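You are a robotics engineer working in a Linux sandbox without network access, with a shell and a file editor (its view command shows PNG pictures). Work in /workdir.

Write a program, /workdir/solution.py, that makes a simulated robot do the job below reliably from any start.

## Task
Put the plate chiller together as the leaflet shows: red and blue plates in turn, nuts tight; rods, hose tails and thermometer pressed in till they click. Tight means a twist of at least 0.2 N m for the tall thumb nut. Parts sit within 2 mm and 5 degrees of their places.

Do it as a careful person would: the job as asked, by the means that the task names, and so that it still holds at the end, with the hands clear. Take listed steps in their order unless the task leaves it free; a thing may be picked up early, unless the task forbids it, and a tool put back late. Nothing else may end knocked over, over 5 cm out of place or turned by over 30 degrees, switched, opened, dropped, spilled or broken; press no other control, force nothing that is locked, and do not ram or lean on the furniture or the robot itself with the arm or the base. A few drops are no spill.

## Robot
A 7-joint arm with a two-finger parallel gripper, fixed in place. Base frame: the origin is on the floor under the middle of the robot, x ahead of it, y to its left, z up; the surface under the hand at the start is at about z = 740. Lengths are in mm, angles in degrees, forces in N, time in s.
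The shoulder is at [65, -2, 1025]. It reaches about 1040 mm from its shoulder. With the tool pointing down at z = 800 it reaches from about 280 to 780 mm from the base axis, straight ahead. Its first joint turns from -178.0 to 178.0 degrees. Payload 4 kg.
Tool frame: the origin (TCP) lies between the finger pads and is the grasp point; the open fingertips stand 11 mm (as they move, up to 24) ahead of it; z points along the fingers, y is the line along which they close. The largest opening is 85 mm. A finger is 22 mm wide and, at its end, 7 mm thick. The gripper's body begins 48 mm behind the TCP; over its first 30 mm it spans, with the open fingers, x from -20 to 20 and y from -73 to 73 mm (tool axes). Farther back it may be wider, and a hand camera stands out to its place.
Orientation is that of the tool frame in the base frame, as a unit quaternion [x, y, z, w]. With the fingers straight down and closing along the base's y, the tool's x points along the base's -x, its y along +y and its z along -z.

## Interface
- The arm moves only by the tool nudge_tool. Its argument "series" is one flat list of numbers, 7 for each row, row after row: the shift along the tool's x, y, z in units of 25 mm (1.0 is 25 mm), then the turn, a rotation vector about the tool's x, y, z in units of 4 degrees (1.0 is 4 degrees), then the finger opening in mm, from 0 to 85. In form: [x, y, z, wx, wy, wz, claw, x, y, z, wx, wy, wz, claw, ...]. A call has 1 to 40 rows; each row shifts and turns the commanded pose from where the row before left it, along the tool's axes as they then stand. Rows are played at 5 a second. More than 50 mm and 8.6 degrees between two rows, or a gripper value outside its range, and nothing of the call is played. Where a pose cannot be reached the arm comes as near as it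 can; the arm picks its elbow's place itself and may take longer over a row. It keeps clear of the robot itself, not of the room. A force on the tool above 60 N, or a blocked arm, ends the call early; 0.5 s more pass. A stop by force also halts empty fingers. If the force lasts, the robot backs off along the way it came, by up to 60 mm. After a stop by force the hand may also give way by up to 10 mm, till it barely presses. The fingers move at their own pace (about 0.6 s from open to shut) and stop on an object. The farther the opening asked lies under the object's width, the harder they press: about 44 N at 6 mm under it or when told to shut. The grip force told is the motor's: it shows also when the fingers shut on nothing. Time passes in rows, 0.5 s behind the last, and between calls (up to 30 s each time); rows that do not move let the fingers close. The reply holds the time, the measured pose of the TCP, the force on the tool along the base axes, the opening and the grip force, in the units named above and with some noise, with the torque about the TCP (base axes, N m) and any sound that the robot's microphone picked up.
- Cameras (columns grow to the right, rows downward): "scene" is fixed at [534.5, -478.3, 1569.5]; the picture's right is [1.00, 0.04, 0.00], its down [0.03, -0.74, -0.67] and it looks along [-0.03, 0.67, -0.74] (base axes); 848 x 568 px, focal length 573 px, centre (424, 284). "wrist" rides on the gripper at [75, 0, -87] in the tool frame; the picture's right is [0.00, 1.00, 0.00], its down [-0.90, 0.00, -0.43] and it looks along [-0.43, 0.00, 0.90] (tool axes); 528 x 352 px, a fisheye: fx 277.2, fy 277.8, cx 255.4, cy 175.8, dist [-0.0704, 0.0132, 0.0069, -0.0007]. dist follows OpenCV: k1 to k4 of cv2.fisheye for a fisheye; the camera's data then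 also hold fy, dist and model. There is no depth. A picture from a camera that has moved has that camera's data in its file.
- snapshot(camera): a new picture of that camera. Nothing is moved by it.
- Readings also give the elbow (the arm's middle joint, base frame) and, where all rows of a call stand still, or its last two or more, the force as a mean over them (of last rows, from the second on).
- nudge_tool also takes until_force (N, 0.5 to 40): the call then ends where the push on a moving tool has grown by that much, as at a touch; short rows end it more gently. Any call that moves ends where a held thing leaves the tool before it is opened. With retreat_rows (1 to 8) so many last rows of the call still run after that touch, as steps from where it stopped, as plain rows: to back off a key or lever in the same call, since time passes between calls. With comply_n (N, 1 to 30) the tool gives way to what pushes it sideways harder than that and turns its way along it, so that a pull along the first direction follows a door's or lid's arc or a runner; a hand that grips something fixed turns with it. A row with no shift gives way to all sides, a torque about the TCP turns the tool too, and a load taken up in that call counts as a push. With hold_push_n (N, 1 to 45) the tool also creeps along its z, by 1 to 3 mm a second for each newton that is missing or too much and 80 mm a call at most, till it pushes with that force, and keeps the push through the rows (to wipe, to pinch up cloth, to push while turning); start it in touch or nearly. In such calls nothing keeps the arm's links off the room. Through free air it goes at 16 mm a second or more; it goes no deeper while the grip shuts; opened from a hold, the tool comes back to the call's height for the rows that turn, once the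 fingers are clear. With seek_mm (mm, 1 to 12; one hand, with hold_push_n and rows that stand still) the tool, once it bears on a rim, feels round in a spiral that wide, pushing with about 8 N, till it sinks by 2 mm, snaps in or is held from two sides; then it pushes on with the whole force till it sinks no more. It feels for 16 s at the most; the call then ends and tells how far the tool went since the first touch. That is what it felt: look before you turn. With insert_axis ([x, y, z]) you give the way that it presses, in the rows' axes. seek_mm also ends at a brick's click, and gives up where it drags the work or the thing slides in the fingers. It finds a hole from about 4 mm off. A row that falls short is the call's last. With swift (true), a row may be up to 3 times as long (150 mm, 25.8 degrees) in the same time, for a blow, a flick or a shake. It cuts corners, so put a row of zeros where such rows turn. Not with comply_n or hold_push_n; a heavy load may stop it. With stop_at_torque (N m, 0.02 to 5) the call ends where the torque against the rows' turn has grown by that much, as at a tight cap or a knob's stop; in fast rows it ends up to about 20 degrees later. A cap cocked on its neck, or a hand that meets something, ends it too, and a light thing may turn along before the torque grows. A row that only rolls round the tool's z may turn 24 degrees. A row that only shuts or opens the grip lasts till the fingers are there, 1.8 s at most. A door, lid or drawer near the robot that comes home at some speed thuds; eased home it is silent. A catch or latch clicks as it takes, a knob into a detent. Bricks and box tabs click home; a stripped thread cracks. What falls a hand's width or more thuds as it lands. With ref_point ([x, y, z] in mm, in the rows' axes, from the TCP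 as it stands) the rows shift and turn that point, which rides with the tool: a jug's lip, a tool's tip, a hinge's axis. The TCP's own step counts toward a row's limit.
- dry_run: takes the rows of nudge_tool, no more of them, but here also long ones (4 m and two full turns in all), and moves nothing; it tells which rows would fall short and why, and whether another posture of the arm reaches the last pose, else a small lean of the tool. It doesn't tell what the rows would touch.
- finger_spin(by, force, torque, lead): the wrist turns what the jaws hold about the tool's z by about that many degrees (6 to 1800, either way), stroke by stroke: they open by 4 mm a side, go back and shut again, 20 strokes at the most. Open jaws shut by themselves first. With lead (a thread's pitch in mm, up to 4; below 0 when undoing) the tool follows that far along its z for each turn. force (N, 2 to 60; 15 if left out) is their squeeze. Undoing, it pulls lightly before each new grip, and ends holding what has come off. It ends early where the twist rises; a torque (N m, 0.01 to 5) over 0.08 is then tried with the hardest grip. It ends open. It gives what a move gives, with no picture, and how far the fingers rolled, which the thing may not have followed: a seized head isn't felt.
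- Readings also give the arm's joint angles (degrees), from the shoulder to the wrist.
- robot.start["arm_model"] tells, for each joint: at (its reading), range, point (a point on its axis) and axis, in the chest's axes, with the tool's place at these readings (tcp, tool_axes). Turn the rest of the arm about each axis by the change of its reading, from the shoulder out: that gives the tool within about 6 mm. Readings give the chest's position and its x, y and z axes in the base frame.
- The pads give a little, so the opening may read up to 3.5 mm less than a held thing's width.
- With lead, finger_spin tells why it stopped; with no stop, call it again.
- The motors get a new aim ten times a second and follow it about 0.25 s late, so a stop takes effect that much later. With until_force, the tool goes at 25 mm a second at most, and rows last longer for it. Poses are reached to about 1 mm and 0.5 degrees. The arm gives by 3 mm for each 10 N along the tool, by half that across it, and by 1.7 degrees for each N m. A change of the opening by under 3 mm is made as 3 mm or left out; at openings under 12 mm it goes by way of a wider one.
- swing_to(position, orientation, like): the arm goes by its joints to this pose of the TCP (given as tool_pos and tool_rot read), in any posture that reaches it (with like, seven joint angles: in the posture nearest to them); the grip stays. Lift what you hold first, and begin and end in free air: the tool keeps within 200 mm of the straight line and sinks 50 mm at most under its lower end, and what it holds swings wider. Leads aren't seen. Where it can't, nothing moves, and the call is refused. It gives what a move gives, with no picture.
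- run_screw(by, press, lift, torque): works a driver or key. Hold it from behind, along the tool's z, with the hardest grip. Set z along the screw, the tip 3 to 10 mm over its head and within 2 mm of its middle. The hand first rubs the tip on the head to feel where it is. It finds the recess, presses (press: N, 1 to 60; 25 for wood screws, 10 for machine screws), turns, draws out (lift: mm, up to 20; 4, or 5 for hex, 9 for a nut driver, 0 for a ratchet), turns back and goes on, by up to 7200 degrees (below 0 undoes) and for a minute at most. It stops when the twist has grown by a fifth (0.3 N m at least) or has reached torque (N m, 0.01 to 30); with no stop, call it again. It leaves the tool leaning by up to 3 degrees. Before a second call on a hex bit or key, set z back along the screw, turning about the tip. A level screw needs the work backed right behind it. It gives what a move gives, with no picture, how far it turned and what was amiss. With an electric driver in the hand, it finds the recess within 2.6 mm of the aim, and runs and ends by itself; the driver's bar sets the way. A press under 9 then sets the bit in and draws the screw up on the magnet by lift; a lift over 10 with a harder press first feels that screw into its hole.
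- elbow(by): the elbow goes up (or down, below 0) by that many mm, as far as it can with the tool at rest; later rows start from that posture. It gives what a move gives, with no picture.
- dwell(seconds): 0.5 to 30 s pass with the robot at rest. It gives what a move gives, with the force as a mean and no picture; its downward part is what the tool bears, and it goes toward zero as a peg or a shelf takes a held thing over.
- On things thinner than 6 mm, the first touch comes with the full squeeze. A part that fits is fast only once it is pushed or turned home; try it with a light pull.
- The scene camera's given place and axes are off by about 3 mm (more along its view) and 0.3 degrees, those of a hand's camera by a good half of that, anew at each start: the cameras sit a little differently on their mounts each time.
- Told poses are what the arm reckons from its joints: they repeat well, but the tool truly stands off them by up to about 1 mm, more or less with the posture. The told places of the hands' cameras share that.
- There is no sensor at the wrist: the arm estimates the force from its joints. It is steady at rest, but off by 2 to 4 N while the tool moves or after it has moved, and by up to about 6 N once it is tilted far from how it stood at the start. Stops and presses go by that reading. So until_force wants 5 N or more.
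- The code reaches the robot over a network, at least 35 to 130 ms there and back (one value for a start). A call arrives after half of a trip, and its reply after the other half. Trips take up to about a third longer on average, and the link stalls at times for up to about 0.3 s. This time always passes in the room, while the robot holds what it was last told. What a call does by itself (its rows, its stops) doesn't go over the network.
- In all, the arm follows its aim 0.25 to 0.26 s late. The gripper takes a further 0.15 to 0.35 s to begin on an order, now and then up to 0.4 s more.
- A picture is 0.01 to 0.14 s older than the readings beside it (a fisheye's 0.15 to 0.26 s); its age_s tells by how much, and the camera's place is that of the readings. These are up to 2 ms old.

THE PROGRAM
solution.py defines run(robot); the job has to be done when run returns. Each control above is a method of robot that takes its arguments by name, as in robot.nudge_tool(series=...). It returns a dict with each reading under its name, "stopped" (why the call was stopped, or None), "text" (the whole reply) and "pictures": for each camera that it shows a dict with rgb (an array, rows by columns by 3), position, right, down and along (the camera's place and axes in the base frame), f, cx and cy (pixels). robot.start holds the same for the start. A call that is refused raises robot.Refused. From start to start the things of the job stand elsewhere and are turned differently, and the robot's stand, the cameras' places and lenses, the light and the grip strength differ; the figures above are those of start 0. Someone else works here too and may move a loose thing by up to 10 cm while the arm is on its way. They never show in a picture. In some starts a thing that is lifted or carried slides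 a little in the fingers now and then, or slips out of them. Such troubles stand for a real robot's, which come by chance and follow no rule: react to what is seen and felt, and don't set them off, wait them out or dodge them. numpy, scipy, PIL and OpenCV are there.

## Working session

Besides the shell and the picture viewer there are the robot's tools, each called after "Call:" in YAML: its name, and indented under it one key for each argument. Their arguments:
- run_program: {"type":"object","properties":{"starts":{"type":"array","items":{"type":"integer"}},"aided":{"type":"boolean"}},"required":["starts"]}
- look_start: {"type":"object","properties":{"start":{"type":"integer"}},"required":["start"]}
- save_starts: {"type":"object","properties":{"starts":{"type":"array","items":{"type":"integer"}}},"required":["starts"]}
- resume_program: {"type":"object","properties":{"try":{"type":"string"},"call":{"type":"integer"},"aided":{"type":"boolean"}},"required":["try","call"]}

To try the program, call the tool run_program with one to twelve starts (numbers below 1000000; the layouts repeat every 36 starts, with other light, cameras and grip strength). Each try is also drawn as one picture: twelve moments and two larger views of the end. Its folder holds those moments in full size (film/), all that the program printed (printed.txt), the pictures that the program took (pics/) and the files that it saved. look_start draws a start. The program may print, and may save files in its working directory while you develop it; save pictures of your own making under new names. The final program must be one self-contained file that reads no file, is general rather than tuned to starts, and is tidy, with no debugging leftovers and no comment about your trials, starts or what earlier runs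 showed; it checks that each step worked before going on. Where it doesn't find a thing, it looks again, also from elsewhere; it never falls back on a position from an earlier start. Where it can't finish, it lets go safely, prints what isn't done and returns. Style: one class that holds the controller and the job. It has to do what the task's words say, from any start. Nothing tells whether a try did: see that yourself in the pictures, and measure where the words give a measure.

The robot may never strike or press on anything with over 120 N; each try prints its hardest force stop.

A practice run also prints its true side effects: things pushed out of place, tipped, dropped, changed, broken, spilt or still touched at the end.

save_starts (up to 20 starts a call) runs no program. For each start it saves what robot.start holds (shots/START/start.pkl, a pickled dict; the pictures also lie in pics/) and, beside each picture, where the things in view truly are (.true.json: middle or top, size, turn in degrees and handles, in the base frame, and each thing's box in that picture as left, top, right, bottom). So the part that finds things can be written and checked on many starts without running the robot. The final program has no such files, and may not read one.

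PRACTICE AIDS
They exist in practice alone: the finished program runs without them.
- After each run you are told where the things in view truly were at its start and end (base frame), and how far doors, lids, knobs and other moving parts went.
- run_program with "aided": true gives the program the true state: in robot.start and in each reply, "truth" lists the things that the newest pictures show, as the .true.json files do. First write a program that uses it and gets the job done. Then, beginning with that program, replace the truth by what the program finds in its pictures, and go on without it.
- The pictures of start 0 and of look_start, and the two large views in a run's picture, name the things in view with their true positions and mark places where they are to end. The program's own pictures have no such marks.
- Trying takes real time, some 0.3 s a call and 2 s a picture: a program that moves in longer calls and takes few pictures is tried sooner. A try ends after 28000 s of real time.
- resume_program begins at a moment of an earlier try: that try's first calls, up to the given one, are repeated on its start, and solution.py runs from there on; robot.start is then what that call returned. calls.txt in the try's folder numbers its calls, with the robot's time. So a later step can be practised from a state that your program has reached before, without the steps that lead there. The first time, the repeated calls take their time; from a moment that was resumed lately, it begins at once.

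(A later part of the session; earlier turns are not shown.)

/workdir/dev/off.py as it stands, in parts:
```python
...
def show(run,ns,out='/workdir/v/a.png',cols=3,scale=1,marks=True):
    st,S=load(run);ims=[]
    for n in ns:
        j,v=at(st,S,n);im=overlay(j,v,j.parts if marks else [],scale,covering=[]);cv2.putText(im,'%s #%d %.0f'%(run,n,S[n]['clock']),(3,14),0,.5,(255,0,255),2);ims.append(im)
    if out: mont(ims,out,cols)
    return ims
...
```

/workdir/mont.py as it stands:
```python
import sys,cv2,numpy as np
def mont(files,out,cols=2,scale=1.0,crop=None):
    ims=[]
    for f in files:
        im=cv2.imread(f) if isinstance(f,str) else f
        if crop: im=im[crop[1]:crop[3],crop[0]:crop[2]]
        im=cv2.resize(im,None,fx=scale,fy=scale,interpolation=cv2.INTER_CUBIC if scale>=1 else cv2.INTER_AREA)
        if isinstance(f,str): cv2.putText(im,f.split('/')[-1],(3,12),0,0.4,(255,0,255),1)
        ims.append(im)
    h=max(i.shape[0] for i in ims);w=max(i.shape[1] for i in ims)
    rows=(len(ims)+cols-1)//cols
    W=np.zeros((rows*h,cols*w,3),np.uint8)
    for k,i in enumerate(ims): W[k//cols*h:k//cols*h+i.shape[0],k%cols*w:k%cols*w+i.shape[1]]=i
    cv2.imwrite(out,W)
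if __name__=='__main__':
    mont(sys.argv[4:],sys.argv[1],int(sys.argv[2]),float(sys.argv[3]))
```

```bash
cd /workdir/dev; cat src/60_job.py
```

```text
    # ---- Putting together

    def seat_pose(self, holder, place, turned):
        """The tool's pose that has the held part upright at a place on the holder."""
        axes = holder.axes @ yawed(turned) @ self.held_axes.T
        return point_of(holder, *place) - axes @ self.held_at, axes

    def line_up(self, holder, place, entry):
        """Brings the held part to just over where it enters, by sight; gives the tool's pose with the part seated."""
        part = self.held
        self.seat = thing(part.kind, point_of(holder, *place), holder.axes)
        for _ in range(4):
            ways = []
            for turned in range(0, 360, 180 if part.kind in BOXES else 10):
                pos, axes = self.seat_pose(holder, place, turned)
                joints = self.posture(pos, axes)
                if joints is not None:
                    room = 10 if part.kind == 'plate' else self.room(pos, axes, self.opening + 10)
                    ways.append((abs(joints[6]) / 40 - min(room, 10), turned))
            if not ways:
                raise RuntimeError('the chiller is out of reach')
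            turned = min(ways)[1]
            pos, axes = self.seat_pose(holder, place, turned)
            over = max(entry + 24, (CARRY_HEIGHT if part.kind in BOXES else 0) - point_of(holder, *place)[2])
            self.travel(pos + over * UP, axes)
            view = self.look()
            if part.kind != 'rod' or self.held_axes[2, 2] > -0.9:
                self.sight_hold(view)
            if self.sight_chiller(view) and angle_between(part.axes[:, 2], UP) < 6:
                if part.kind == 'rod':
                    self.feel_hold(0.87 * np.array(place))
                pos, axes = self.seat_pose(holder, place, turned)
                self.move(pos + (entry + 8) * UP, axes, 10)
                miss = (point_of(holder, *place) - part.pos) * [1, 1, 0]
                self.move(self.aim + miss - 4 * UP)
                return self.aim * [1, 1, 0] + pos[2] * UP
        raise RuntimeError(f'the {name_of(part.kind, part.colour)} does not line up with its place')

    def feel_hold(self, place):
        """Measures how far the rod stands out of the fingers by touching the base with it, and the rest by sight."""
        spot, rod = point_of(self.base, *place[:2], 15), self.held
        self.move(self.aim + (spot - rod.pos) * [1, 1, 0], step=10)
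        if self.feel(self.aim + spot - rod.pos - 22 * UP, 6.0, 4.0) < 2:
            raise RuntimeError('the guide rod does not touch the base')
        rod.pos[2] = spot[2]
        self.hold(rod)
        self.move(self.pos + 8 * UP, step=10)
        if self.held_axes[2, 2] > -0.9:
            view, trial = self.look(), copy(rod)
            if self.fit(trial, [view], (3, 3, 0, 2, 2, 0), (8, 5, 3, 2, 2)) > LEAST_MATCH['rod']:
                rod.pos, rod.axes = trial.pos, trial.axes
                self.hold(rod)

    def bear_down(self, force, **options):
        self.press(force, insert_axis=(-UP @ self.aim_axes).tolist(), **options)

    def leave(self, part, holder, place, spare=12):
        """Lets go of a part that is in its place, and lifts the hand clear of it."""
        self.jaws(self.opening + spare)
        turned = heading(part.axes[:, 0] @ holder.axes)
        part.pos, part.axes = point_of(holder, *place), holder.axes @ yawed(180 * round(turned / 180))
        part.fixed = True

    def check_seat(self, part):
        """Makes sure that a picture shows the part level, in its place and at its height on the chiller."""
        view = self.look()
        self.sight_chiller(view)
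        trial = thing(part.kind, part.pos, part.axes, part.colour)
        self.fit(trial, [view], (1.5, 1.5, 4, 2, 2, 1) if part.kind in BOXES else (1, 1, 2, 0, 0, 0))
        slack = 1 if part.kind in BOXES else 1.6
        if (trial.match < LEAST_MATCH[part.kind] / slack or abs(trial.pos[2] - part.pos[2]) > 3 * slack
                or level_distance(trial.pos, part.pos) > 2.5 * slack or angle_between(trial.axes[:, 2], UP) > 3):
            part.fixed = part.seen = False
            raise RuntimeError(f'the {name_of(part.kind, part.colour)} does not lie right on the chiller')

    def stack_plate(self, level):
        part, place = self.held, (0, 0, 15 + PLATE_PITCH * level)
        seated = self.line_up(self.base, place, 79 - place[2])
        tips = part.pos[2] - (self.pos[2] - fingertip(self.opening))
        if self.feel(seated + max(-1, tips + 1.5) * UP, 8.0) > 6:
            raise RuntimeError('the gasket plate does not go down the rods')
        self.leave(part, self.base, place, 10)
        self.rise()

    def lay_cover(self):
        part, place = self.held, (0, 0, 15 + PLATE_PITCH * 8)
        seated = self.line_up(self.base, place, 83 - place[2])
        if self.feel(seated - 2 * UP, 12.0) > 10:
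            self.bear_down(14, seek_mm=4)
            if self.feel(np.r_[self.aim[:2], seated[2] - 2], 12.0) > 10:
                raise RuntimeError('the pressure plate does not go over the studs')
        self.leave(part, self.base, place)
        self.rise(CARRY_HEIGHT + 50)

    def push_in(self, holder, place):
        """Pushes the held rod, hose tail or thermometer into its hole, and listens for the click."""
        part, entry = self.held, ENTRY[self.held.kind]
        seated = self.line_up(holder, place, entry)
        self.clicked = False
        if self.feel(seated - 2 * UP, 7.0, 3.0) > entry - 3 and not self.clicked:
            self.bear_down(10, seek_mm=4)
            if self.pos[2] - seated[2] > entry - 5 and not self.clicked:
                raise RuntimeError(f'the {name_of(part.kind, part.colour)} does not find its hole')
        if not self.clicked and self.held_axes[2, 2] < -0.9:
            self.feel(np.r_[self.aim[:2], seated[2] - 9], 22.0, 2.0)
        self.move(np.r_[self.aim[:2], self.pos[2]])
        self.leave(part, holder, place)
        self.rise(surface(part)[:, 2].max() + entry + 30)

    def press_home(self, part):
        """Presses on top of a part that has not clicked yet with shut fingers; the grip's friction is often too low."""
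        if self.clicked:
            return
        top, entry = np.r_[part.pos[:2], surface(part)[:, 2].max() + fingertip(0)], ENTRY[part.kind]
        self.jaws(0)
        self.move(top + (entry + 3) * UP, turn(-lean_of(self.aim_axes)) @ self.aim_axes, 10)
        self.feel(top + 3 * UP, 7.0, 3.0)
        self.feel(top - 20 * UP, 40.0, 1.0)
        if not self.clicked and self.pos[2] > top[2] - 4:
            self.bear_down(45)
        proud = self.pos[2] - top[2]
        self.move(top + (entry + 10) * UP)
        if not self.clicked and abs(proud) > 1.5:
            part.fixed = part.seen = False
            part.pos = part.pos + max(proud, 0) * UP
            raise RuntimeError(f'the {name_of(part.kind, part.colour)} did not click')

    def set_nut(self, stud):
        part, place = self.held, (*stud, 65.3)
        seated = self.line_up(self.base, place, 83 - place[2])
        if self.feel(seated - 2 * UP, 6.0, 3.0) > 9:
            self.bear_down(9, seek_mm=4)
            if self.feel(np.r_[self.aim[:2], seated[2] - 2], 6.0, 3.0) > 9:
                raise RuntimeError('the thumb nut does not go over its stud')
        self.leave(part, self.base, place, 9)
        self.rise(TABLE + 126)

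    def grip_nut(self, place):
        """Winds the wrist back for a stroke and shuts the fingers on the knob."""
        self.roll(self.joints[6] - STROKE / 2)
        self.move(place)
        self.jaws(0)
        if not 21 < self.opening < 28:
            raise RuntimeError('the fingers missed the thumb nut')
        self.move(place - 1.2 * UP)

    def run_down(self, nut):
        """Screws a nut down to just above the pressure plate, and notes what twist is read while it runs free."""
        place = self.fingers_on(nut)
        while nut.screwed < FREE_RUN:
            self.grip_nut(place)
            self.roll(STROKE)
            self.idle_twists.append(self.reply['moment'][2])
            self.end_stroke(nut)
        self.fingers_off()

    def tighten(self, nut):
        """Gives a nut one stroke; it is tight if the twist rises or the pads ride over the knob's ribs, twice over."""
        self.grip_nut(self.fingers_on(nut))
        signs = 0
        for step in range(9):
            if signs < 2:
                before = self.opening
                self.roll(STROKE / 9)
                signs += (self.reply['moment'][2] - np.median(self.idle_twists) > TIGHT
                          or step > 0 and self.opening > before + 0.2)
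        self.end_stroke(nut)
        self.fingers_off()
        return signs == 2

    def end_stroke(self, nut):
        self.jaws(34)
        nut.screwed += STROKE
        nut.pos = np.r_[nut.pos[:2], max(nut.pos[2] - THREAD_PITCH * STROKE / 360, self.cover.pos[2] + 9)]

    def fingers_off(self):
        self.rise(TABLE + 126)
        self.roll(self.joints[6] - 20)

    def fingers_on(self, nut):
        """Brings the open fingers round the nut's knob, just above the sockets; gives the tool's place."""
        for _ in range(3):
            over = np.r_[nut.pos[:2], TABLE + 126]
            self.travel(over, facing(heading(over - self.shoulder) + np.clip(self.joints[6], -120, 120)), 36)
            if self.sight_chiller(self.look()):
                place = np.r_[nut.pos[:2], TABLE + 77.7 + fingertip(25)]
                self.move(np.r_[place[:2], self.aim[2] - 4])
                if self.feel(place) < 3:
                    return place
                self.rise()
        raise RuntimeError('the fingers do not get round the thumb nut')

    def attempt(self, step, tries=3):
        """Does a step, and again from a raised hand if it goes amiss."""
        for left in reversed(range(tries)):
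            try:
                return step()
            except (RuntimeError, ValueError, self.robot.Refused) as problem:
                if not left:
                    raise
                print(f'Trying again: {problem}.')
                self.back_off()

    def fell_into_place(self, part):
        """Whether a part that needs no pressing lies just where it was being brought."""
        if self.seat is None or part.kind not in ('plate', 'cover', 'nut'):
            return False
        x, y, z = (part.pos - self.seat.pos) @ self.seat.axes
        askew = abs(wrap(heading(part.axes[:, 0] @ self.seat.axes), 180)) if part.kind in BOXES else 0
        return np.hypot(x, y) < 1.8 and abs(z) < 2.5 and max(askew, angle_between(part.axes[:, 2], UP)) < 2.5

    def install(self, kind, colour, put_in_place):
        """Fetches a part, puts it in its place and makes sure of it, again if it is lost or does not go in; gives it."""
        def step():
            nonlocal part
            if self.held is None and not (part and part.fixed):
                for part in filter(self.fell_into_place, self.loose(kind, colour)):
                    part.pos, part.axes, part.fixed = self.seat.pos, self.seat.axes, True
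                    return part
                self.fetch(kind, colour)
            if self.held is not None:
                part = self.held
                put_in_place()
            (self.press_home if kind in ENTRY else self.check_seat)(part)
            return part

        self.seat = part = None
        return self.attempt(step, 12)

    def back_off(self):
        """Opens fingers that hold nothing, and lifts the hand."""
        if self.held is None and self.reply['gripper_force'] > 5:
            self.jaws(self.opening + 12)
        height = np.clip(self.aim[2] + 15, CARRY_HEIGHT + 40, max(self.aim[2], CARRY_HEIGHT + 120))
        self.glide([self.eased(np.r_[self.aim[:2], height], self.aim_axes)], 15)

    def fit_rods(self):
        for hole in ROD_HOLES:
            self.install('rod', None, lambda: self.push_in(self.base, (*hole, 3.5)))

    def fit_plates(self):
        for level in range(8):
            self.install('plate', ('red', 'blue')[level % 2], lambda: self.stack_plate(level))

    def fit_cover(self):
        self.install('cover', None, self.lay_cover)

    def fit_nuts(self):
        """All nuts are run down first and then tightened crosswise by turns, so that the pressure plate stays level."""
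        nuts = []
        for stud in STUDS:
            nuts.append(self.install('nut', None, lambda: self.set_nut(stud)))
            self.attempt(lambda: self.run_down(nuts[-1]))
        for _ in range(3):
            slack = nuts
            for _ in range(10):
                slack = [nut for nut in slack if not self.attempt(lambda: self.tighten(nut))]
            if slack:
                raise RuntimeError('a thumb nut does not get tight')

    def fit_tails(self):
        def push_tail():
            seated = [part.pos for part in self.parts if part.kind == 'tail' and part.fixed]
            free = [socket for socket in SOCKETS[self.held.colour]
                    if all(level_distance(point_of(self.cover, *socket, 0), pos) > 10 for pos in seated)]
            self.push_in(self.cover, (*free[-1], 13))

        self.attempt(self.sight_cover)
        for _ in range(4):
            self.install('tail', None, push_tail)

    def fit_thermometer(self):
        self.install('thermometer', None, lambda: self.push_in(self.cover, (0, 0, 10.5)))

    def let_go(self):
        """Sets down whatever is still in the hand, and lifts the hand clear."""
        self.back_off()
        if self.held is not None:
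            spot = self.free_spots(self.held)[0]
            low = self.pos + np.r_[spot[:2] - centre(self.held)[:2], TABLE - surface(self.held)[:, 2].min()]
            self.travel(low + 30 * UP, self.aim_axes)
            self.feel(low - 3 * UP)
            self.jaws(self.opening + 16)
        self.rise(TABLE + 220)

    def run(self):
        steps = [('finding the kit', lambda: self.attempt(self.survey)), ('guide rods', self.fit_rods),
                 ('gasket plates', self.fit_plates), ('pressure plate', self.fit_cover), ('thumb nuts', self.fit_nuts),
                 ('hose tails', self.fit_tails), ('thermometer', self.fit_thermometer)]
        try:
            while steps:
                steps[0][1]()
                steps.pop(0)
            print('The plate chiller is put together.')
        except Exception as problem:
            print(f'Stopped: {problem}. Not done:', ', '.join(name for name, _ in steps))
        try:
            self.attempt(self.let_go)
        except Exception as problem:
            print(f'The hand could not be cleared: {problem}.')


def run(robot):
    ChillerAssembly(robot).run()
```

```bash
cd /workdir; cat dev/devwrap.py; cat dev/off.py; cat dev/ed.py; cat dev/mk.sh; ls runs/019_start108
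```

```text
"""development wrapper: logs calls and keeps pictures"""
import sys,pickle,time,traceback
from copy import deepcopy
from chiller import *
np.set_printoptions(precision=1,suppress=True,linewidth=250)
def pose(p): return '%s %s y%.1f t%.1f m%.2f'%(name_of(p.kind,p.colour),p.pos,heading(p.axes[:,0]),angle_between(p.axes[:,2],UP),p.match)
class Dev(ChillerAssembly):
    def __init__(s,robot):
        s.L=open('log.txt','w',buffering=1);s.S=open('shots.pk','wb');s.n=0;s.depth=0;s.t0=time.process_time();s.w0=time.time();s.pending=None
        pickle.dump({k:v for k,v in robot.start.items()},s.S)
        super().__init__(robot)
    def log(s,*a): print('%6.1f'%s.reply['clock'],' '*s.depth,*a,file=s.L)
    def state(s): return deepcopy({k:v for k,v in s.__dict__.items() if k in('parts','base','block','cover','held','held_at','held_axes','first_hold','seat','mount','table_outline','table_colour','table_sector','aim','aim_axes','claw','pos','axes','opening','joints')})
    def read(s,r):
        super().read(r)
        x=[l[:110] for l in r.get('text','').split('\n') if l.startswith(('heard','stopped','the tool went')) or 'short' in l]
        x=[l.split(';')[0].replace('the force on the tool changed by as much as was asked','touch') for l in x]
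        if x: s.log('   >',s.pos,'F',r['ft_force'],'g',s.opening,x)
    tw=''
    def fit(s,part,*a,**k):
        s.lastfit=part;return super().fit(part,*a,**k)
    def roll(s,a,**k):
        r=super().roll(a,**k);s.tw+=' %s%.2f'%('' if a==24 else '(%.0f)'%a,s.reply['moment'][2])+('/%.1f'%s.opening if a==24 else '');return r
    def jaws(s,o):
        super().jaws(o)
        if o==34 and s.tw: s.log('twist',s.tw,'| %.2f'%s.reply['moment'][2],s.pos,'j',np.round(s.joints[[2,6]]));s.tw=''
    def develop(s,pic,pos,axes,opening):
        v=super().develop(pic,pos,axes,opening);v.n=s.n
        ok,buf=cv2.imencode('.png',pic['rgb'])
        pickle.dump(dict(pic,rgb=buf,n=s.n,state=s.state(),clock=s.reply['clock']),s.S);s.S.flush();s.n+=1
        return v
def wrapm(name,after=None,before=None):
    f=getattr(ChillerAssembly,name,None)
    if f is None: return
    def g(s,*a,**k):
        if before: s.log(name,before(s,*a,**k))
        s.depth+=1
        try: r=f(s,*a,**k)
        except RuntimeError as e:
            if not getattr(e,'logged',0): s.log('!!',name,e,s.pos,s.joints);e.logged=1
            raise
        except Exception as e:
            if not getattr(e,'logged',0): s.log('!! BUG',traceback.format_exc());print('BUG',name,repr(e));e.logged=1
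            raise
        finally: s.depth-=1
        if after: s.log(name+':',after(s,r,*a,**k))
        return r
    setattr(Dev,name,g)
wrapm('survey',lambda s,r:'mount %s cpu %.0f\n'%(s.mount.round(2).tolist(),time.process_time()-s.t0)+'\n'.join('      '+pose(p) for p in s.parts))
wrapm('install',lambda s,r,*a:'done cpu %.0f wall %.0f'%(time.process_time()-s.t0,time.time()-s.w0),lambda s,k,c,*a:(k,c))
wrapm('travel',lambda s,r,p,*a,**k:'%s e%s j%s'%(s.pos,s.pos-p,np.round(s.joints[[2,4,6]])))
wrapm('swing',lambda s,r,*a,**k:'%s'%s.joints)
wrapm('feel',lambda s,r,p,*a,**k:'short %.1f at %s e%s %s'%(r,s.pos,s.pos-p,a))
wrapm('press',lambda s,r,f,*a,**k:'%s %s F%s clicked %s'%(f,s.pos,s.reply['ft_force'],s.clicked))
wrapm('confirm',lambda s,r,p,v,*a:'#%d %s %s'%(v.n,r,pose(p)))
wrapm('search',lambda s,r,p:'#%d %s'%(s.n-1,pose(p)),lambda s,p:pose(p))
wrapm('take',lambda s,r,p,g:'open %.1f F%.0f at %s'%(s.opening,s.reply['gripper_force'],s.held_at),lambda s,p,g:'%s lean %.0f open %.0f cost %.1f'%(pose(p),angle_between(g.axes[:,2],-UP),g.opening,g.cost))
wrapm('sight_hold',lambda s,r,v:'#%d at %s m%.2f tilt %.1f'%(v.n,s.held_at,s.held.match,angle_between(s.held_axes[:,2],-UP)))
wrapm('check_seat',lambda s,r,p:'%s d%s %s'%(r,s.lastfit.pos-p.pos,pose(s.lastfit)))
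wrapm('sight_cover',lambda s,r:'%s | %s'%(pose(s.base),pose(s.cover)))
wrapm('feel_hold',lambda s,r,p:'at %s'%s.held_at)
wrapm('press_home',lambda s,r,p:'clicked %s'%s.clicked)
wrapm('plan_turn',lambda s,r,p:'None '+pose(p) if r is None else 'to %s lean %.0f width %.0f cpu %.0f'%(r[1],angle_between(r[2][:,2],-UP),r[0].width,time.process_time()-s.t0))
wrapm('slide',lambda s,r,p,*a:pose(p),lambda s,p,w,l:'%s by %.0f'%(pose(p),l))
wrapm('tighten',lambda s,r,n,*a:'%s %.0f %s j%s'%(r,n.screwed,n.pos,np.round(s.joints[[2,6]])))
wrapm('find_chiller',lambda s,r,*a:pose(r))
wrapm('line_up',lambda s,r,h,p,e:'miss %s'%(point_of(h,*p)-s.held.pos))
for n in ('move','fetch','push_in','stack_plate','lay_cover','set_nut','sight_chiller','look_at','send','run_down','let_go','fit_nuts','fit_tails'): wrapm(n)
def guard(j,f):
    try: f()
    except Exception: traceback.print_exc(file=j.L);traceback.print_exc(limit=-2,file=sys.stdout)
    j.log('END cpu %.0f'%(time.process_time()-j.t0));pickle.dump(dict(n=-1,state=j.state()),j.S);j.S.close();j.L.close()
wrapm('find_anywhere',lambda s,r,p,v,*w:'%s views %s cpu %.0f'%(' | '.join(pose(x)+' s%.2f'%x.score for x in r[:2]),[x.n for x in v],time.process_time()-s.t0))
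class Drop(Dev):
    """lets parts fall on purpose, to practise finding them again"""
    P={'rod':.2,'plate':.04,'cover':.2,'nut':.35,'tail':.12,'thermometer':.35}
    armed=False;rng=None;dropped=()
    def travel(s,*a,**k):
        if s.rng is None: s.rng=np.random.default_rng(int(s.robot.start['pictures']['scene']['rgb'].sum())+s.SEED)
        s.armed=s.held is not None and not any(s.held is p for p in s.dropped) and s.rng.random()<s.P[s.held.kind]
        try: return super().travel(*a,**k)
        finally: s.armed=False
    SEED=0
    def send(s,rows,**o):
        if s.armed and len(rows)>5:
            s.armed=False;s.dropped+=(s.held,)
            n=min(len(rows),36);k=int(n*s.rng.uniform(.7 if s.rng.random()<.5 else .1,1))
            s.log('DROP',pose(s.held),'row',k,'of',len(rows))
            rows=[list(r) for r in rows[:k+4]]+[[0]*7]*2
            for r in rows[max(k-2,0):]: r[6]=min(85,s.opening+16)
            s.read(s.robot.nudge_tool(series=[float(v) for r in rows for v in r]))
            lost,s.held=s.held,None;lost.seen=False
            s.jaws(0);s.aim,s.aim_axes=s.pos,s.axes
            raise RuntimeError(f'the {name_of(lost.kind, lost.colour)} was let fall')
        return super().send(rows,**o)
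    def attempt(s,step,tries=3): return super().attempt(step,min(tries,7))
    def tighten(s,nut): return True
    def run_down(s,nut): pass
    def install(s,kind,colour,put):
        try: return super().install(kind,colour,put)
        except RuntimeError as e:
            s.log('!! GIVEN UP',kind,e);print('GIVEN UP',kind,e)
            s.let_go()
            bad=[p for p in s.parts if p.kind==kind and not p.fixed and colour in (None,p.colour)]
            bad.sort(key=lambda p:not any(p is q for q in s.dropped))
            s.parts=[p for p in s.parts if p is not bad[0]]
            if kind in('tail','cover','plate'): raise
"""offline helpers"""
import sys,pickle,time; sys.path.insert(0,'/workdir'); sys.path.insert(0,'/workdir/dev')
from chiller import *
from mont import mont
np.set_printoptions(precision=1,suppress=True,linewidth=200)
RUNS=['012_start0','012_start1','012_start2','012_start5','012_start9','012_start13','012_start15','012_start21','012_start23','012_start29','012_start31']
def job(run):
    V,st=pickle.load(open(f'/workdir/runs/{run}/shots.pkl','rb'))
    j=ChillerAssembly.__new__(ChillerAssembly)
    try: ChillerAssembly.__init__(j,SimpleNamespace(start=st))
    except Exception as e: print('init',e)
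    W=[]
    for v in V:
        w=j.develop(v,v['tool_pos'],v['tool_axes'],v['opening']);w.rgb=v['rgb'];w.tag=v.get('tag');w.truth=v.get('truth');w.opening=v['opening'];W.append(w)
    return j,W,st
def overlay(j,view,parts,scale=2,crop=None,mask=False,covering=()):
    im=cv2.resize(view.rgb[...,::-1],None,fx=scale,fy=scale,interpolation=cv2.INTER_CUBIC)
    if mask:
        m=cv2.resize(view.free,None,fx=scale,fy=scale,interpolation=cv2.INTER_NEAREST);c,_=cv2.findContours(m,cv2.RETR_LIST,cv2.CHAIN_APPROX_NONE);cv2.drawContours(im,c,-1,(255,255,0),1)
    for p in parts:
        if p.kind=='rack': continue
        loc,ac,fo,cl=j.measure_lines(p,view,2,covering);of=fo-(project(view,j.mount,loc@p.axes.T+p.pos)*ac).sum(1)
        for q,o,c in zip((project(view,j.mount,loc@p.axes.T+p.pos)+.5)*scale-.5,of,cl):
            cv2.circle(im,tuple(np.int32(np.round(q*4))),4,(0,255,255) if abs(o)<.9 and c>.5 else (255,0,255),-1,shift=2)
    if crop is not None:
        u=(project(view,j.mount,crop[0][None])[0]+.5)*scale
        im=cv2.getRectSubPix(im,crop[1],(float(u[0]),float(u[1])))
    return im
NAMES={'chiller base':'base','red gasket plate':'plate','blue gasket plate':'plate','black pressure plate':'cover','brass guide rod':'rod','tall thumb nut':'nut'}
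def from_truth(t):
    k=NAMES[t['name']];return resting(k,t['centre'],yawed(t['yaw']),t['foot_top_z'][0],t['name'].split()[0] if k=='plate' else None)
def load(run):
    f=open(f'/workdir/runs/{run}/shots.pk','rb');st=pickle.load(f);S=[]
    while 1:
        try: S.append(pickle.load(f))
        except Exception: break
    return st,S
def at(st,S,n):
    """job as it stood when picture n was taken, and the view"""
    import copy
    j=ChillerAssembly(SimpleNamespace(start=st));j.__dict__.update(copy.deepcopy(S[n]['state']));[vars(p).setdefault(k,0) for p in j.parts for k in('misses','screwed','searches','stays')];j.parts+=[thing('foot',p.pos,yawed(heading(p.axes[:,0]))) for p in j.parts[:1] if not any(q.kind=='foot' for q in j.parts)];return j,(view(j,S[n]) if 'rgb' in S[n] else None)
def view(j,p):
    q=dict(p,rgb=cv2.imdecode(p['rgb'],1));s=p['state'];v=j.develop(q,s['pos'],s['axes'],s['opening']);v.rgb=q['rgb'];v.n=p['n'];return v
def show(run,ns,out='/workdir/v/a.png',cols=3,scale=1,marks=True):
    st,S=load(run);ims=[]
    for n in ns:
        j,v=at(st,S,n);im=overlay(j,v,j.parts if marks else [],scale,covering=[]);cv2.putText(im,'%s #%d %.0f'%(run,n,S[n]['clock']),(3,14),0,.5,(255,0,255),2);ims.append(im)
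    if out: mont(ims,out,cols)
    return ims
def plan(j,size=430,window=None,marks=()):
    w=j.table_window() if window is None else window;s=size/max(w[2]-w[0],w[3]-w[1])
    im=np.full((size,size,3),255,np.uint8);P=lambda p:np.int32(np.stack([(p[...,0]-w[0])*s,size-(p[...,1]-w[1])*s],-1))
    cv2.polylines(im,[P(j.table_outline)],True,(0,160,0),1)
    for r in (236,728): cv2.circle(im,tuple(int(v) for v in P(j.shoulder)),int(r*s),(200,200,200),1)
    for p in j.parts:
        c={'red':(0,0,220),'blue':(220,0,0)}.get(p.colour,(60,60,60))
        for q in pieces(p.kind): cv2.polylines(im,[cv2.convexHull(P(q@p.axes.T+p.pos))],True,c,1)
    for m in marks: cv2.circle(im,tuple(int(v) for v in P(m)),int(35*s),(255,0,255),1)
    return im
def layouts():
    for run,(st,parts,outl) in pickle.load(open('/workdir/dev/layouts.pk','rb')).items():
        j=ChillerAssembly(SimpleNamespace(start=st));j.parts=parts;j.table_outline=outl
        for k in('base','block','cover'): setattr(j,k,next(p for p in parts if p.kind==k))
        yield run,j
import glob,os,copy
def surveys(pattern='01[4-9]_*'):
    return [os.path.basename(os.path.dirname(f)) for f in sorted(glob.glob(f'/workdir/runs/{pattern}/shots.pk'))]
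def after_survey(run):
    """job with leaflet, cover and mount as after calibration, and the ten views"""
    st,S=load(run)
    k=next(i for i,s in enumerate(S) if np.any(s['state']['mount']))
    j,_=at(st,S,k);V=[view(j,S[i]) for i in range(k)]
    full=at(st,S,next(i for i,s in enumerate(S) if s['state']['base'] is not None and any(p.kind=='rack' for p in s['state']['parts'])))[0]
    j.parts=[p for p in j.parts if p.kind in('leaflet','cover')];j.base=j.block=None
    return j,V,full
"""small editing helpers for the source pieces"""
import glob,re
FILES=sorted(glob.glob('/workdir/dev/src/*.py'))
def sub(old,new,count=1):
    hits=[(f,open(f).read()) for f in FILES];hits=[(f,t) for f,t in hits if old in t]
    assert sum(t.count(old) for f,t in hits)==count,(old,[(f,t.count(old)) for f,t in hits])
    for f,t in hits: open(f,'w').write(t.replace(old,new))
def method(name,new,indent='    '):
    """replace a method (or function with indent='') by new text; '' deletes"""
    for f in FILES:
        t=open(f).read();m=re.search(r'^%sdef %s\(.*?(?=^\n*(%s\S|\S)|\Z)'%(indent,name,indent),t,re.S|re.M)
        if m:
            s=m.start();rest=t[s:].split('\n');n=1
            while n<len(rest) and (rest[n]=='' or rest[n].startswith(indent+' ')): n+=1
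            while rest[n-1]=='': n-=1
            tail=rest[n:]
            if not new.strip():
                while tail and tail[0]=='' and len(tail)>1: tail=tail[1:]
            open(f,'w').write(t[:s]+(new.strip('\n')+'\n' if new.strip() else '')+'\n'.join(tail));return
    raise KeyError(name)
#!/bin/sh
# mk.sh Dev|Drop : solution.py = program + logging in one file
cd /workdir/dev; sh build.sh
( cat chiller.py; grep -v '^from chiller' devwrap.py; printf 'def run(robot):\n    j=%s(robot);guard(j,j.run)\n' $1 ) > /workdir/solution.py
calls.txt
film
film.png
log.txt
pics
printed.txt
shots.pk
solution.py
```

```bash
cd /workdir; cat runs/019_start108/printed.txt | head -30; grep -v "travel:\|swing:\|twist" runs/019_start108/log.txt | awk '$1 ~ /^[0-9]/' | cut -c1-200 | tail -70
```

```text
Trying again: the red gasket plate slipped out of the fingers.
Trying again: the fingers met something beside the red gasket plate.
Trying again: the fingers met something beside the red gasket plate.
Trying again: the fingers missed the red gasket plate.
Trying again: the red gasket plate slipped out of the fingers.
Trying again: a red gasket plate is not to be seen.
GIVEN UP plate a red gasket plate is not to be seen
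Stopped: a red gasket plate is not to be seen. Not done: gasket plates, pressure plate, thumb nuts, hose tails, thermometer
 199.0      confirm: #18 True base [504.  303.8 740. ] y132.7 t0.0 m0.61
 201.1    line_up: miss [ -0.6  -0.2 -63.9]
 203.8    feel: short -0.3 at [499.6 309.6 780.2] e[ 0.3 -0.1 -0.3] (8.0,)
 207.8     confirm: #19 True base [504.1 303.7 740. ] y132.6 t0.0 m0.65
 207.8   check_seat: None d[ 0.7 -0.  -1. ] blue gasket plate [504.8 303.7 758.2] y133.1 t0.8 m0.76
 207.8  install: done cpu 34 wall 517
 207.8  install ('plate', 'red')
 207.8    take red gasket plate [259.6 475.3 754. ] y128.8 t0.0 m0.70 lean 0 open 60 cost 7.5
 216.6     feel: short -0.6 at [260.6 475.3 789.3] e[ 1.  -0.  -0.6] ()
 217.7     confirm: #20 True red gasket plate [260.  475.2 754. ] y128.5 t0.0 m0.71
 219.8     feel: short -0.7 at [260.6 475.  770.5] e[ 0.6 -0.2 -0.7] ()
 222.2     feel: short 0.9 at [260.8 475.1 763.1] e[ 0.8 -0.1  0.9] ()
 225.0    take: open 55.5 F41 at [ 0.7 -0.  10. ]
 229.3          > [415.1 392.2 857.6] F [-0.6, 1.9, -0.7] g 13.3 ['heard: thud', 'stopped in row 19: the held thing left the tool']
 229.3       !! send the red gasket plate slipped out of the fingers [415.1 392.2 857.6] [ 49.1  40.1   2.4  84.7  -2.1  55.3 -20.8]
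 230.2   search red gasket plate [415.7 392.5 847.6] y25.2 t0.2 m0.71
 244.6    find_anywhere: red gasket plate [403.8 403.3 740. ] y36.2 t0.0 m0.93 s0.76 views [21, 22] cpu 40
 244.6   search: #22 red gasket plate [403.8 403.3 740. ] y36.2 t0.0 m0.93
 244.6    take red gasket plate [403.8 403.3 740. ] y36.2 t0.0 m0.93 lean 0 open 60 cost 26.6
 258.1     feel: short -1.0 at [397.8 398.4 774.9] e[ 0.5 -0.2 -1. ] ()
 259.2     confirm: #23 True red gasket plate [404.1 402.8 740. ] y36.2 t0.0 m0.75
 260.8     feel: short -0.1 at [397.8 397.9 771.1] e[ 0.2 -0.2 -0.1] ()
 263.3          > [397.8 398.5 768.1] F [-0.3, 0.5, 1.2] g 59.2 ['stopped in row 4: touch']
 263.3     feel: short 10.9 at [397.8 398.5 768.1] e[ 0.2  0.4 10.9] (5.0, 3.0)
 263.3     !! take the fingers met something beside the red gasket plate [397.8 398.5 768.1] [ 50.4  47.5   1.5  89.9  -1.9  42.8 -11.8]
 265.5   search red gasket plate [404.1 402.8 740. ] y36.2 t0.0 m0.75
 278.4    find_anywhere: red gasket plate [403.6 403.3 740. ] y36.3 t0.0 m0.94 s0.75 views [24, 25] cpu 46
 316.4    find_anywhere: red gasket plate [404.1 402.9 740. ] y36.1 t0.0 m0.79 s0.66 views [26, 27, 28] cpu 52
 316.4   search: #28 red gasket plate [404.1 402.9 740. ] y36.1 t0.0 m0.79
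 316.4    take red gasket plate [404.1 402.9 740. ] y36.1 t0.0 m0.79 lean 0 open 60 cost 34.5
 330.1     feel: short -0.6 at [397.8 398.1 775.3] e[ 0.2 -0.1 -0.6] ()
 331.2     confirm: #29 True red gasket plate [403.7 402.8 740. ] y36.2 t0.0 m0.74
 332.8     feel: short -0.2 at [397.6 398.1 771. ] e[ 0.4  0.  -0.2] ()
 335.3          > [397.5 398.6 767.9] F [-0.3, 0.4, 1.0] g 59.2 ['stopped in row 4: touch']
 335.3     feel: short 10.7 at [397.5 398.6 767.9] e[ 0.3  0.5 10.7] (5.0, 3.0)
 335.3     !! take the fingers met something beside the red gasket plate [397.5 398.6 767.9] [ 57.   47.7  12.1  90.3 -12.8  43.4  -3.2]
 337.5   search red gasket plate [403.7 402.8 740. ] y36.2 t0.0 m0.74
 357.7    find_anywhere: red gasket plate [403.7 403.4 740. ] y36.1 t0.0 m0.92 s0.72 views [30, 31] cpu 59
 388.2    find_anywhere: red gasket plate [403.8 403.2 740. ] y36.2 t0.0 m0.86 s0.75 views [32, 33, 34] cpu 65
 388.2   search: #34 red gasket plate [403.8 403.2 740. ] y36.2 t0.0 m0.86
 388.2    take red gasket plate [403.8 403.2 740. ] y36.2 t0.0 m0.86 lean 0 open 60 cost 43.7
 405.0     feel: short -0.6 at [391.3 393.4 775.3] e[ 0.4 -0.3 -0.6] ()
 406.1     confirm: #35 True red gasket plate [404.2 403.  740. ] y36.2 t0.0 m0.77
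 407.7     feel: short -0.8 at [391.  393.3 770.4] e[-0.3 -0.3 -0.8] ()
 410.3          > [390.4 394.  764.7] F [-2.5, -0.2, -1.2] g 59.2 ['stopped in row 4: touch']
 410.3     feel: short 7.5 at [390.4 394.  764.7] e[-0.9  0.4  7.5] (5.0, 3.0)
 414.5     !! take the fingers missed the red gasket plate [393.  393.2 768.2] [ 61.9  47.8  20.3  92.2 -21.9  44.    4.4]
 416.6   search red gasket plate [404.2 403.  740. ] y36.2 t0.0 m0.77
 434.9    find_anywhere: red gasket plate [404.2 405.2 740. ] y36.5 t0.0 m0.92 s0.74 views [36, 37] cpu 71
 468.5    find_anywhere: red gasket plate [404.4 404.8 740. ] y36.3 t0.0 m0.84 s0.71 views [38, 39, 40] cpu 77
 468.5   search: #40 red gasket plate [404.4 404.8 740. ] y36.3 t0.0 m0.84
 468.5    take red gasket plate [404.4 404.8 740. ] y36.3 t0.0 m0.84 lean 0 open 60 cost 51.3
 485.7     feel: short -0.9 at [391.6 395.  775. ] e[ 0.1 -0.3 -0.9] ()
 486.7     confirm: #41 True red gasket plate [404.7 405.  740. ] y36.4 t0.0 m0.78
 488.4     feel: short -0.1 at [391.6 395.4 771.1] e[-0.2 -0.1 -0.1] ()
 491.7          > [391.7 396.3 759.3] F [0.2, -0.9, 1.5] g 59.5 ['stopped in row 5: touch']
 491.7     feel: short 2.1 at [391.7 396.3 759.3] e[-0.1  0.8  2.1] (5.0, 3.0)
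 494.7    take: open 56.1 F42 at [16.3  0.  20.4]
 497.2          > [459.  346.9 860.9] F [-0.9, -0.5, 0.1] g 9.3 ['stopped in row 10: the held thing left the tool']
 497.2       !! send the red gasket plate slipped out of the fingers [459.  346.9 860.9] [ 61.7  43.4  36.5  85.5 -28.   60.5 -36.8]
 498.1   search red gasket plate [474.5 341.9 840.5] y-17.9 t0.2 m0.78
 514.9    find_anywhere:  views [42, 43] cpu 79
 549.1    find_anywhere:  views [42, 43, 44, 45, 46, 47, 48, 49, 50] cpu 85
 549.1    !! search a red gasket plate is not to be seen [ 193.8  330.5 1042.7] [ 28.7  -4.8 -35.2 113.7  -4.9  52.3   6. ]
 555.7   search red gasket plate [474.5 341.9 840.5] y-17.9 t0.2 m0.78
 573.8    find_anywhere:  views [51, 52] cpu 86
 608.2    find_anywhere:  views [51, 52, 53, 54, 55, 56, 57, 58, 59] cpu 92
 608.2    !! search a red gasket plate is not to be seen [ 146.3  344.9 1042.5] [ 43.5  -4.8 -29.  114.1  -4.3  52.1   5.1]
 608.2  !! GIVEN UP plate a red gasket plate is not to be seen
 617.1  END cpu 92
```

```bash
cd /workdir/dev; cat > /tmp/s.py <<'E'
import sys; sys.path.insert(0,'/workdir/dev')
from off import *
show('019_start108',[23,26,27,41,42,43,44,45,51],cols=3,marks=False)
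E
python3 /tmp/s.py
```

```text
(no output)
```

View /workdir/v/a.png

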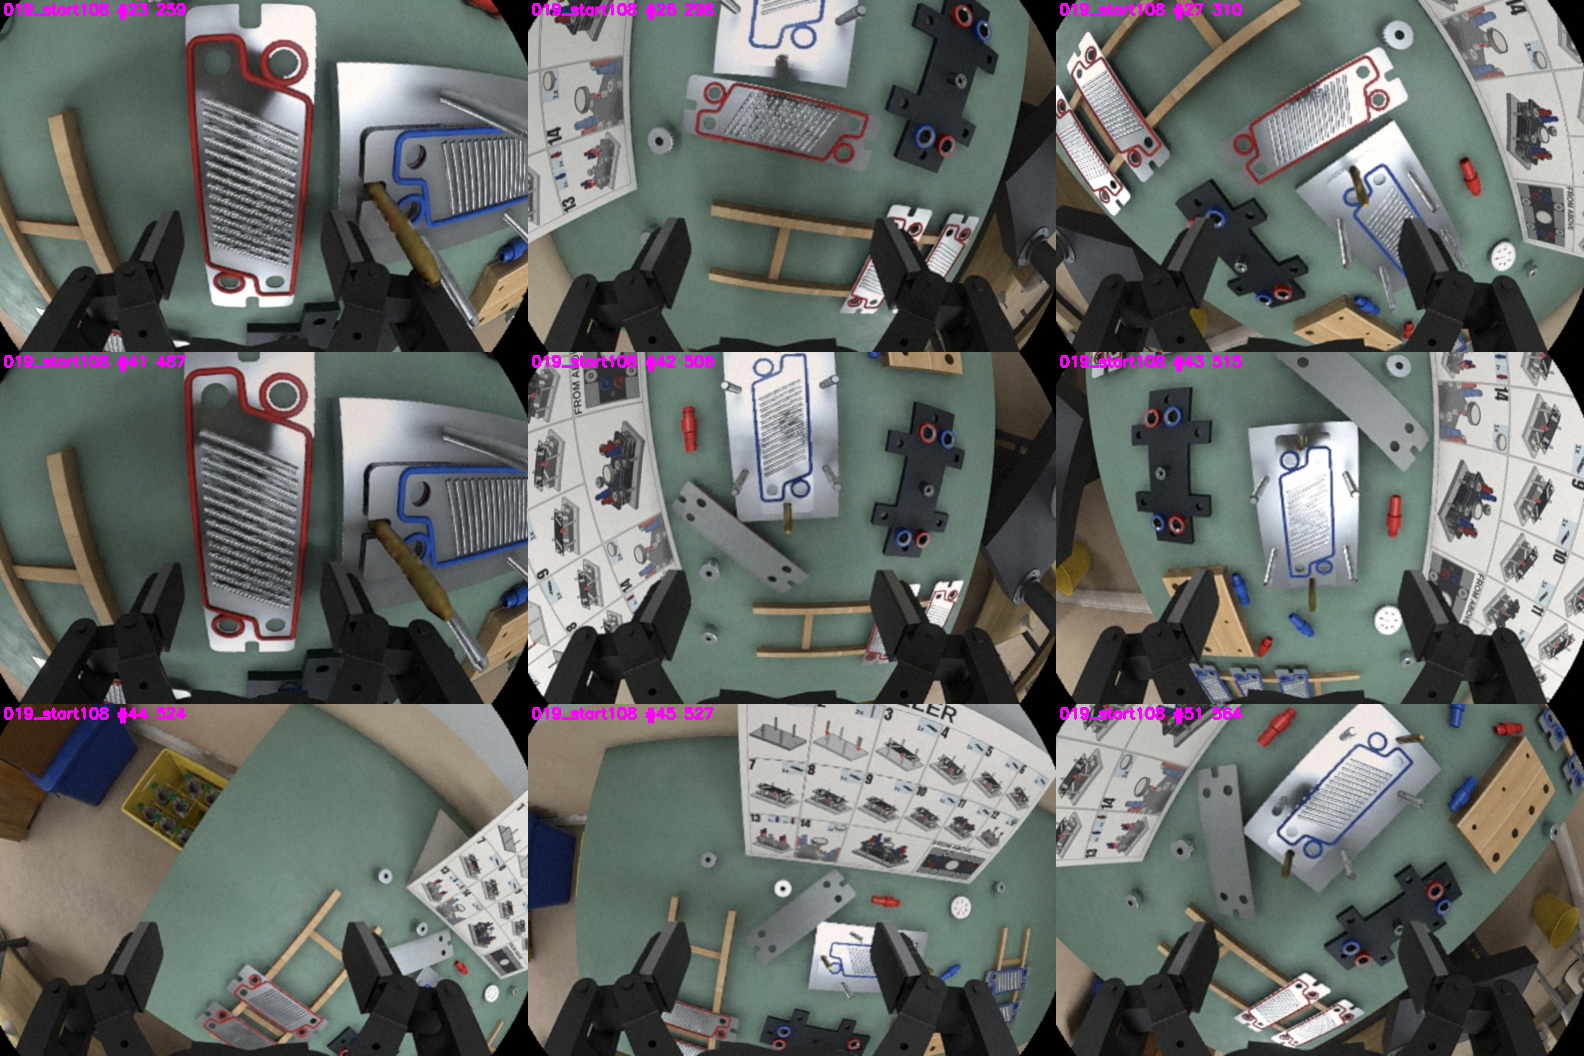

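```bash
cd /workdir; cat runs/019_start109/printed.txt | head -30; grep -v "swing:\|twist" runs/019_start109/log.txt | awk '$1 ~ /^[0-9]/' | cut -c1-220 | tail -42
```

```text
Trying again: the red gasket plate slipped out of the fingers.
Trying again: the blue gasket plate slipped out of the fingers.
Trying again: the thumb nut was let fall.
Trying again: the hand did not get where it was sent.
Trying again: the hand did not get where it was sent.
Trying again: the hand did not get where it was sent.
Trying again: the hand did not get where it was sent.
Trying again: the hand did not get where it was sent.
Trying again: the blue hose tail was let fall.
GIVEN UP tail the hand did not get where it was sent
Stopped: the hand did not get where it was sent. Not done: hose tails, thermometer
 967.5     plan_turn: to [295.7 290.  774.5] lean 30 width 18 cpu 105
 967.5     take blue hose tail [284.8 307.5 748.9] y-163.3 t90.0 m0.53 lean 60 open 34 cost 11.6
 976.6           > [193.1 284.1 838.2] F [2.1, 0.1, 0.5] g 32.8 ['out of reach, approached as far as the arm can: row 11 (row 11: joint 4, 7 at its end (1 is at the shoulder)']
 977.6           > [193.6 284.6 877. ] F [1.7, 0.8, -0.6] g 32.8 ["out of reach, approached as far as the arm can: row 2 (row 2: the arm would meet the robot's body"]
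 978.8            > [193.6 284.5 876.7] F [1.7, 0.8, -0.6] g 32.8 ["out of reach, approached as far as the arm can: row 1 (row 1: the arm would meet the robot's body"]
 979.5            > [193.6 284.5 876.7] F [1.7, 0.8, -0.7] g 32.8 ["out of reach, approached as far as the arm can: row 1 (row 1: the arm would meet the robot's body"]
 980.3            > [193.6 284.5 876.7] F [1.6, 0.8, -0.6] g 32.8 ["out of reach, approached as far as the arm can: row 1 (row 1: the arm would meet the robot's body"]
 981.1            > [193.5 284.5 876.7] F [1.6, 0.7, -0.6] g 32.8 ["out of reach, approached as far as the arm can: row 1 (row 1: the arm would meet the robot's body"]
 981.1        !! move the hand did not get where it was sent [193.5 284.5 876.7] [  88.3   24.1  -21.3  143.    76.7   51.5 -161.5]
 983.0     plan_turn: to [299.3 296.6 795.6] lean 30 width 13 cpu 109
 983.0     take blue hose tail [284.8 307.5 748.9] y-163.3 t90.0 m0.53 lean 60 open 29 cost 16.5
 990.9           > [189.2 281.7 847.6] F [2.5, 0.4, 0.4] g 28.8 ['out of reach, approached as far as the arm can: row 5 (row 5: joint 4, 7 at its end (1 is at the shoulder)']
 991.7           > [189.3 281.7 860.2] F [1.5, 0.6, -0.4] g 28.8 ["out of reach, approached as far as the arm can: row 1 (row 1: the arm would meet the robot's body"]
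 992.9            > [189.3 281.7 860.3] F [1.5, 0.6, -0.6] g 28.8 ['out of reach, approached as far as the arm can: row 1 (row 1: joint 4 at its end (1 is at the shoulder)']
 993.7            > [189.3 281.6 860.2] F [1.5, 0.6, -0.6] g 28.8 ['out of reach, approached as far as the arm can: row 1 (row 1: joint 4 at its end (1 is at the shoulder)']
 994.5            > [189.3 281.6 860.2] F [1.4, 0.6, -0.6] g 28.8 ['out of reach, approached as far as the arm can: row 1 (row 1: joint 4 at its end (1 is at the shoulder)']
 995.3            > [189.3 281.6 860.2] F [1.5, 0.6, -0.6] g 28.8 ['out of reach, approached as far as the arm can: row 1 (row 1: joint 4 at its end (1 is at the shoulder)']
 995.3        !! move the hand did not get where it was sent [189.3 281.6 860.2] [  68.    37.6  -52.6  143.5   80.6   71.1 -171.6]
 996.2     plan_turn: to [289.4 299.  766. ] lean 0 width 18 cpu 113
 996.2     take blue hose tail [284.8 307.5 748.9] y-163.3 t90.0 m0.53 lean 0 open 34 cost 1.8
1005.6      travel: [264.8 302.5 816.6] e[0.1 1.  0.6] j[-65.  57. -95.]
1007.3      feel: short 0.0 at [264.6 302.2 794. ] e[-0.1  0.7  0. ] ()
1008.4      confirm: #72 True blue hose tail [284.9 306.8 748.9] y-163.2 t90.0 m0.55
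1010.8      feel: short 0.2 at [264.3 301.8 766.2] e[-0.5  1.   0.2] ()
1013.4     take: open 17.1 F45 at [21.  -0.  17.6]
1013.4      DROP blue hose tail [285.3 307.5 769.3] y-163.2 t90.0 m0.55 row 4 of 6
1017.1      !! travel the blue hose tail was let fall [264.9 300.8 901.2] [  7.1  41.4 -75.8 112.7  45.4  63.8 -85.6]
1019.3    search blue hose tail [285.  306.9 883.6] y-145.0 t89.8 m0.55
1028.2      travel: [255.9 302.5 948.4] e[-0.3 -0.1  0.1] j[  7.  -2. -88.]
1037.6      travel: [265.1 296.5 948.5] e[-0.1 -0.   0.2] j[-24.   7.  83.]
1038.7     find_anywhere: blue hose tail [285.7 309.4 748.9] y-162.8 t90.0 m0.58 s0.44 views [73, 74] cpu 116
1038.7    search: #74 blue hose tail [285.7 309.4 748.9] y-162.8 t90.0 m0.58
1038.7     plan_turn: to [295.8 290.1 774.5] lean 30 width 18 cpu 120
1038.7     take blue hose tail [285.7 309.4 748.9] y-162.8 t90.0 m0.58 lean 60 open 34 cost 11.6
1054.8           > [194.1 286.6 833.9] F [2.1, 0.0, 1.1] g 34.4 ["out of reach, approached as far as the arm can: row 35 (row 35: the arm would meet the robot's body"]
1057.2            > [194.4 286.6 911.2] F [2.1, 1.5, 1.3] g 34.4 ["out of reach, approached as far as the arm can: row 1 (row 1: the arm would meet the robot's body"]
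1058.0            > [194.4 286.5 911.3] F [2.1, 1.5, 1.3] g 34.4 ["out of reach, approached as far as the arm can: row 1 (row 1: the arm would meet the robot's body"]
1058.8            > [194.4 286.5 911.2] F [2.1, 1.6, 1.3] g 34.4 ["out of reach, approached as far as the arm can: row 1 (row 1: the arm would meet the robot's body"]
1059.6            > [194.4 286.5 911.2] F [2.1, 1.6, 1.3] g 34.4 ["out of reach, approached as far as the arm can: row 1 (row 1: the arm would meet the robot's body"]
1059.6        !! move the hand did not get where it was sent [194.4 286.5 911.2] [  80.1   17.   -28.9  140.2   69.1   53.6 -148.4]
1059.6   !! GIVEN UP tail the hand did not get where it was sent
1064.7  END cpu 120
```

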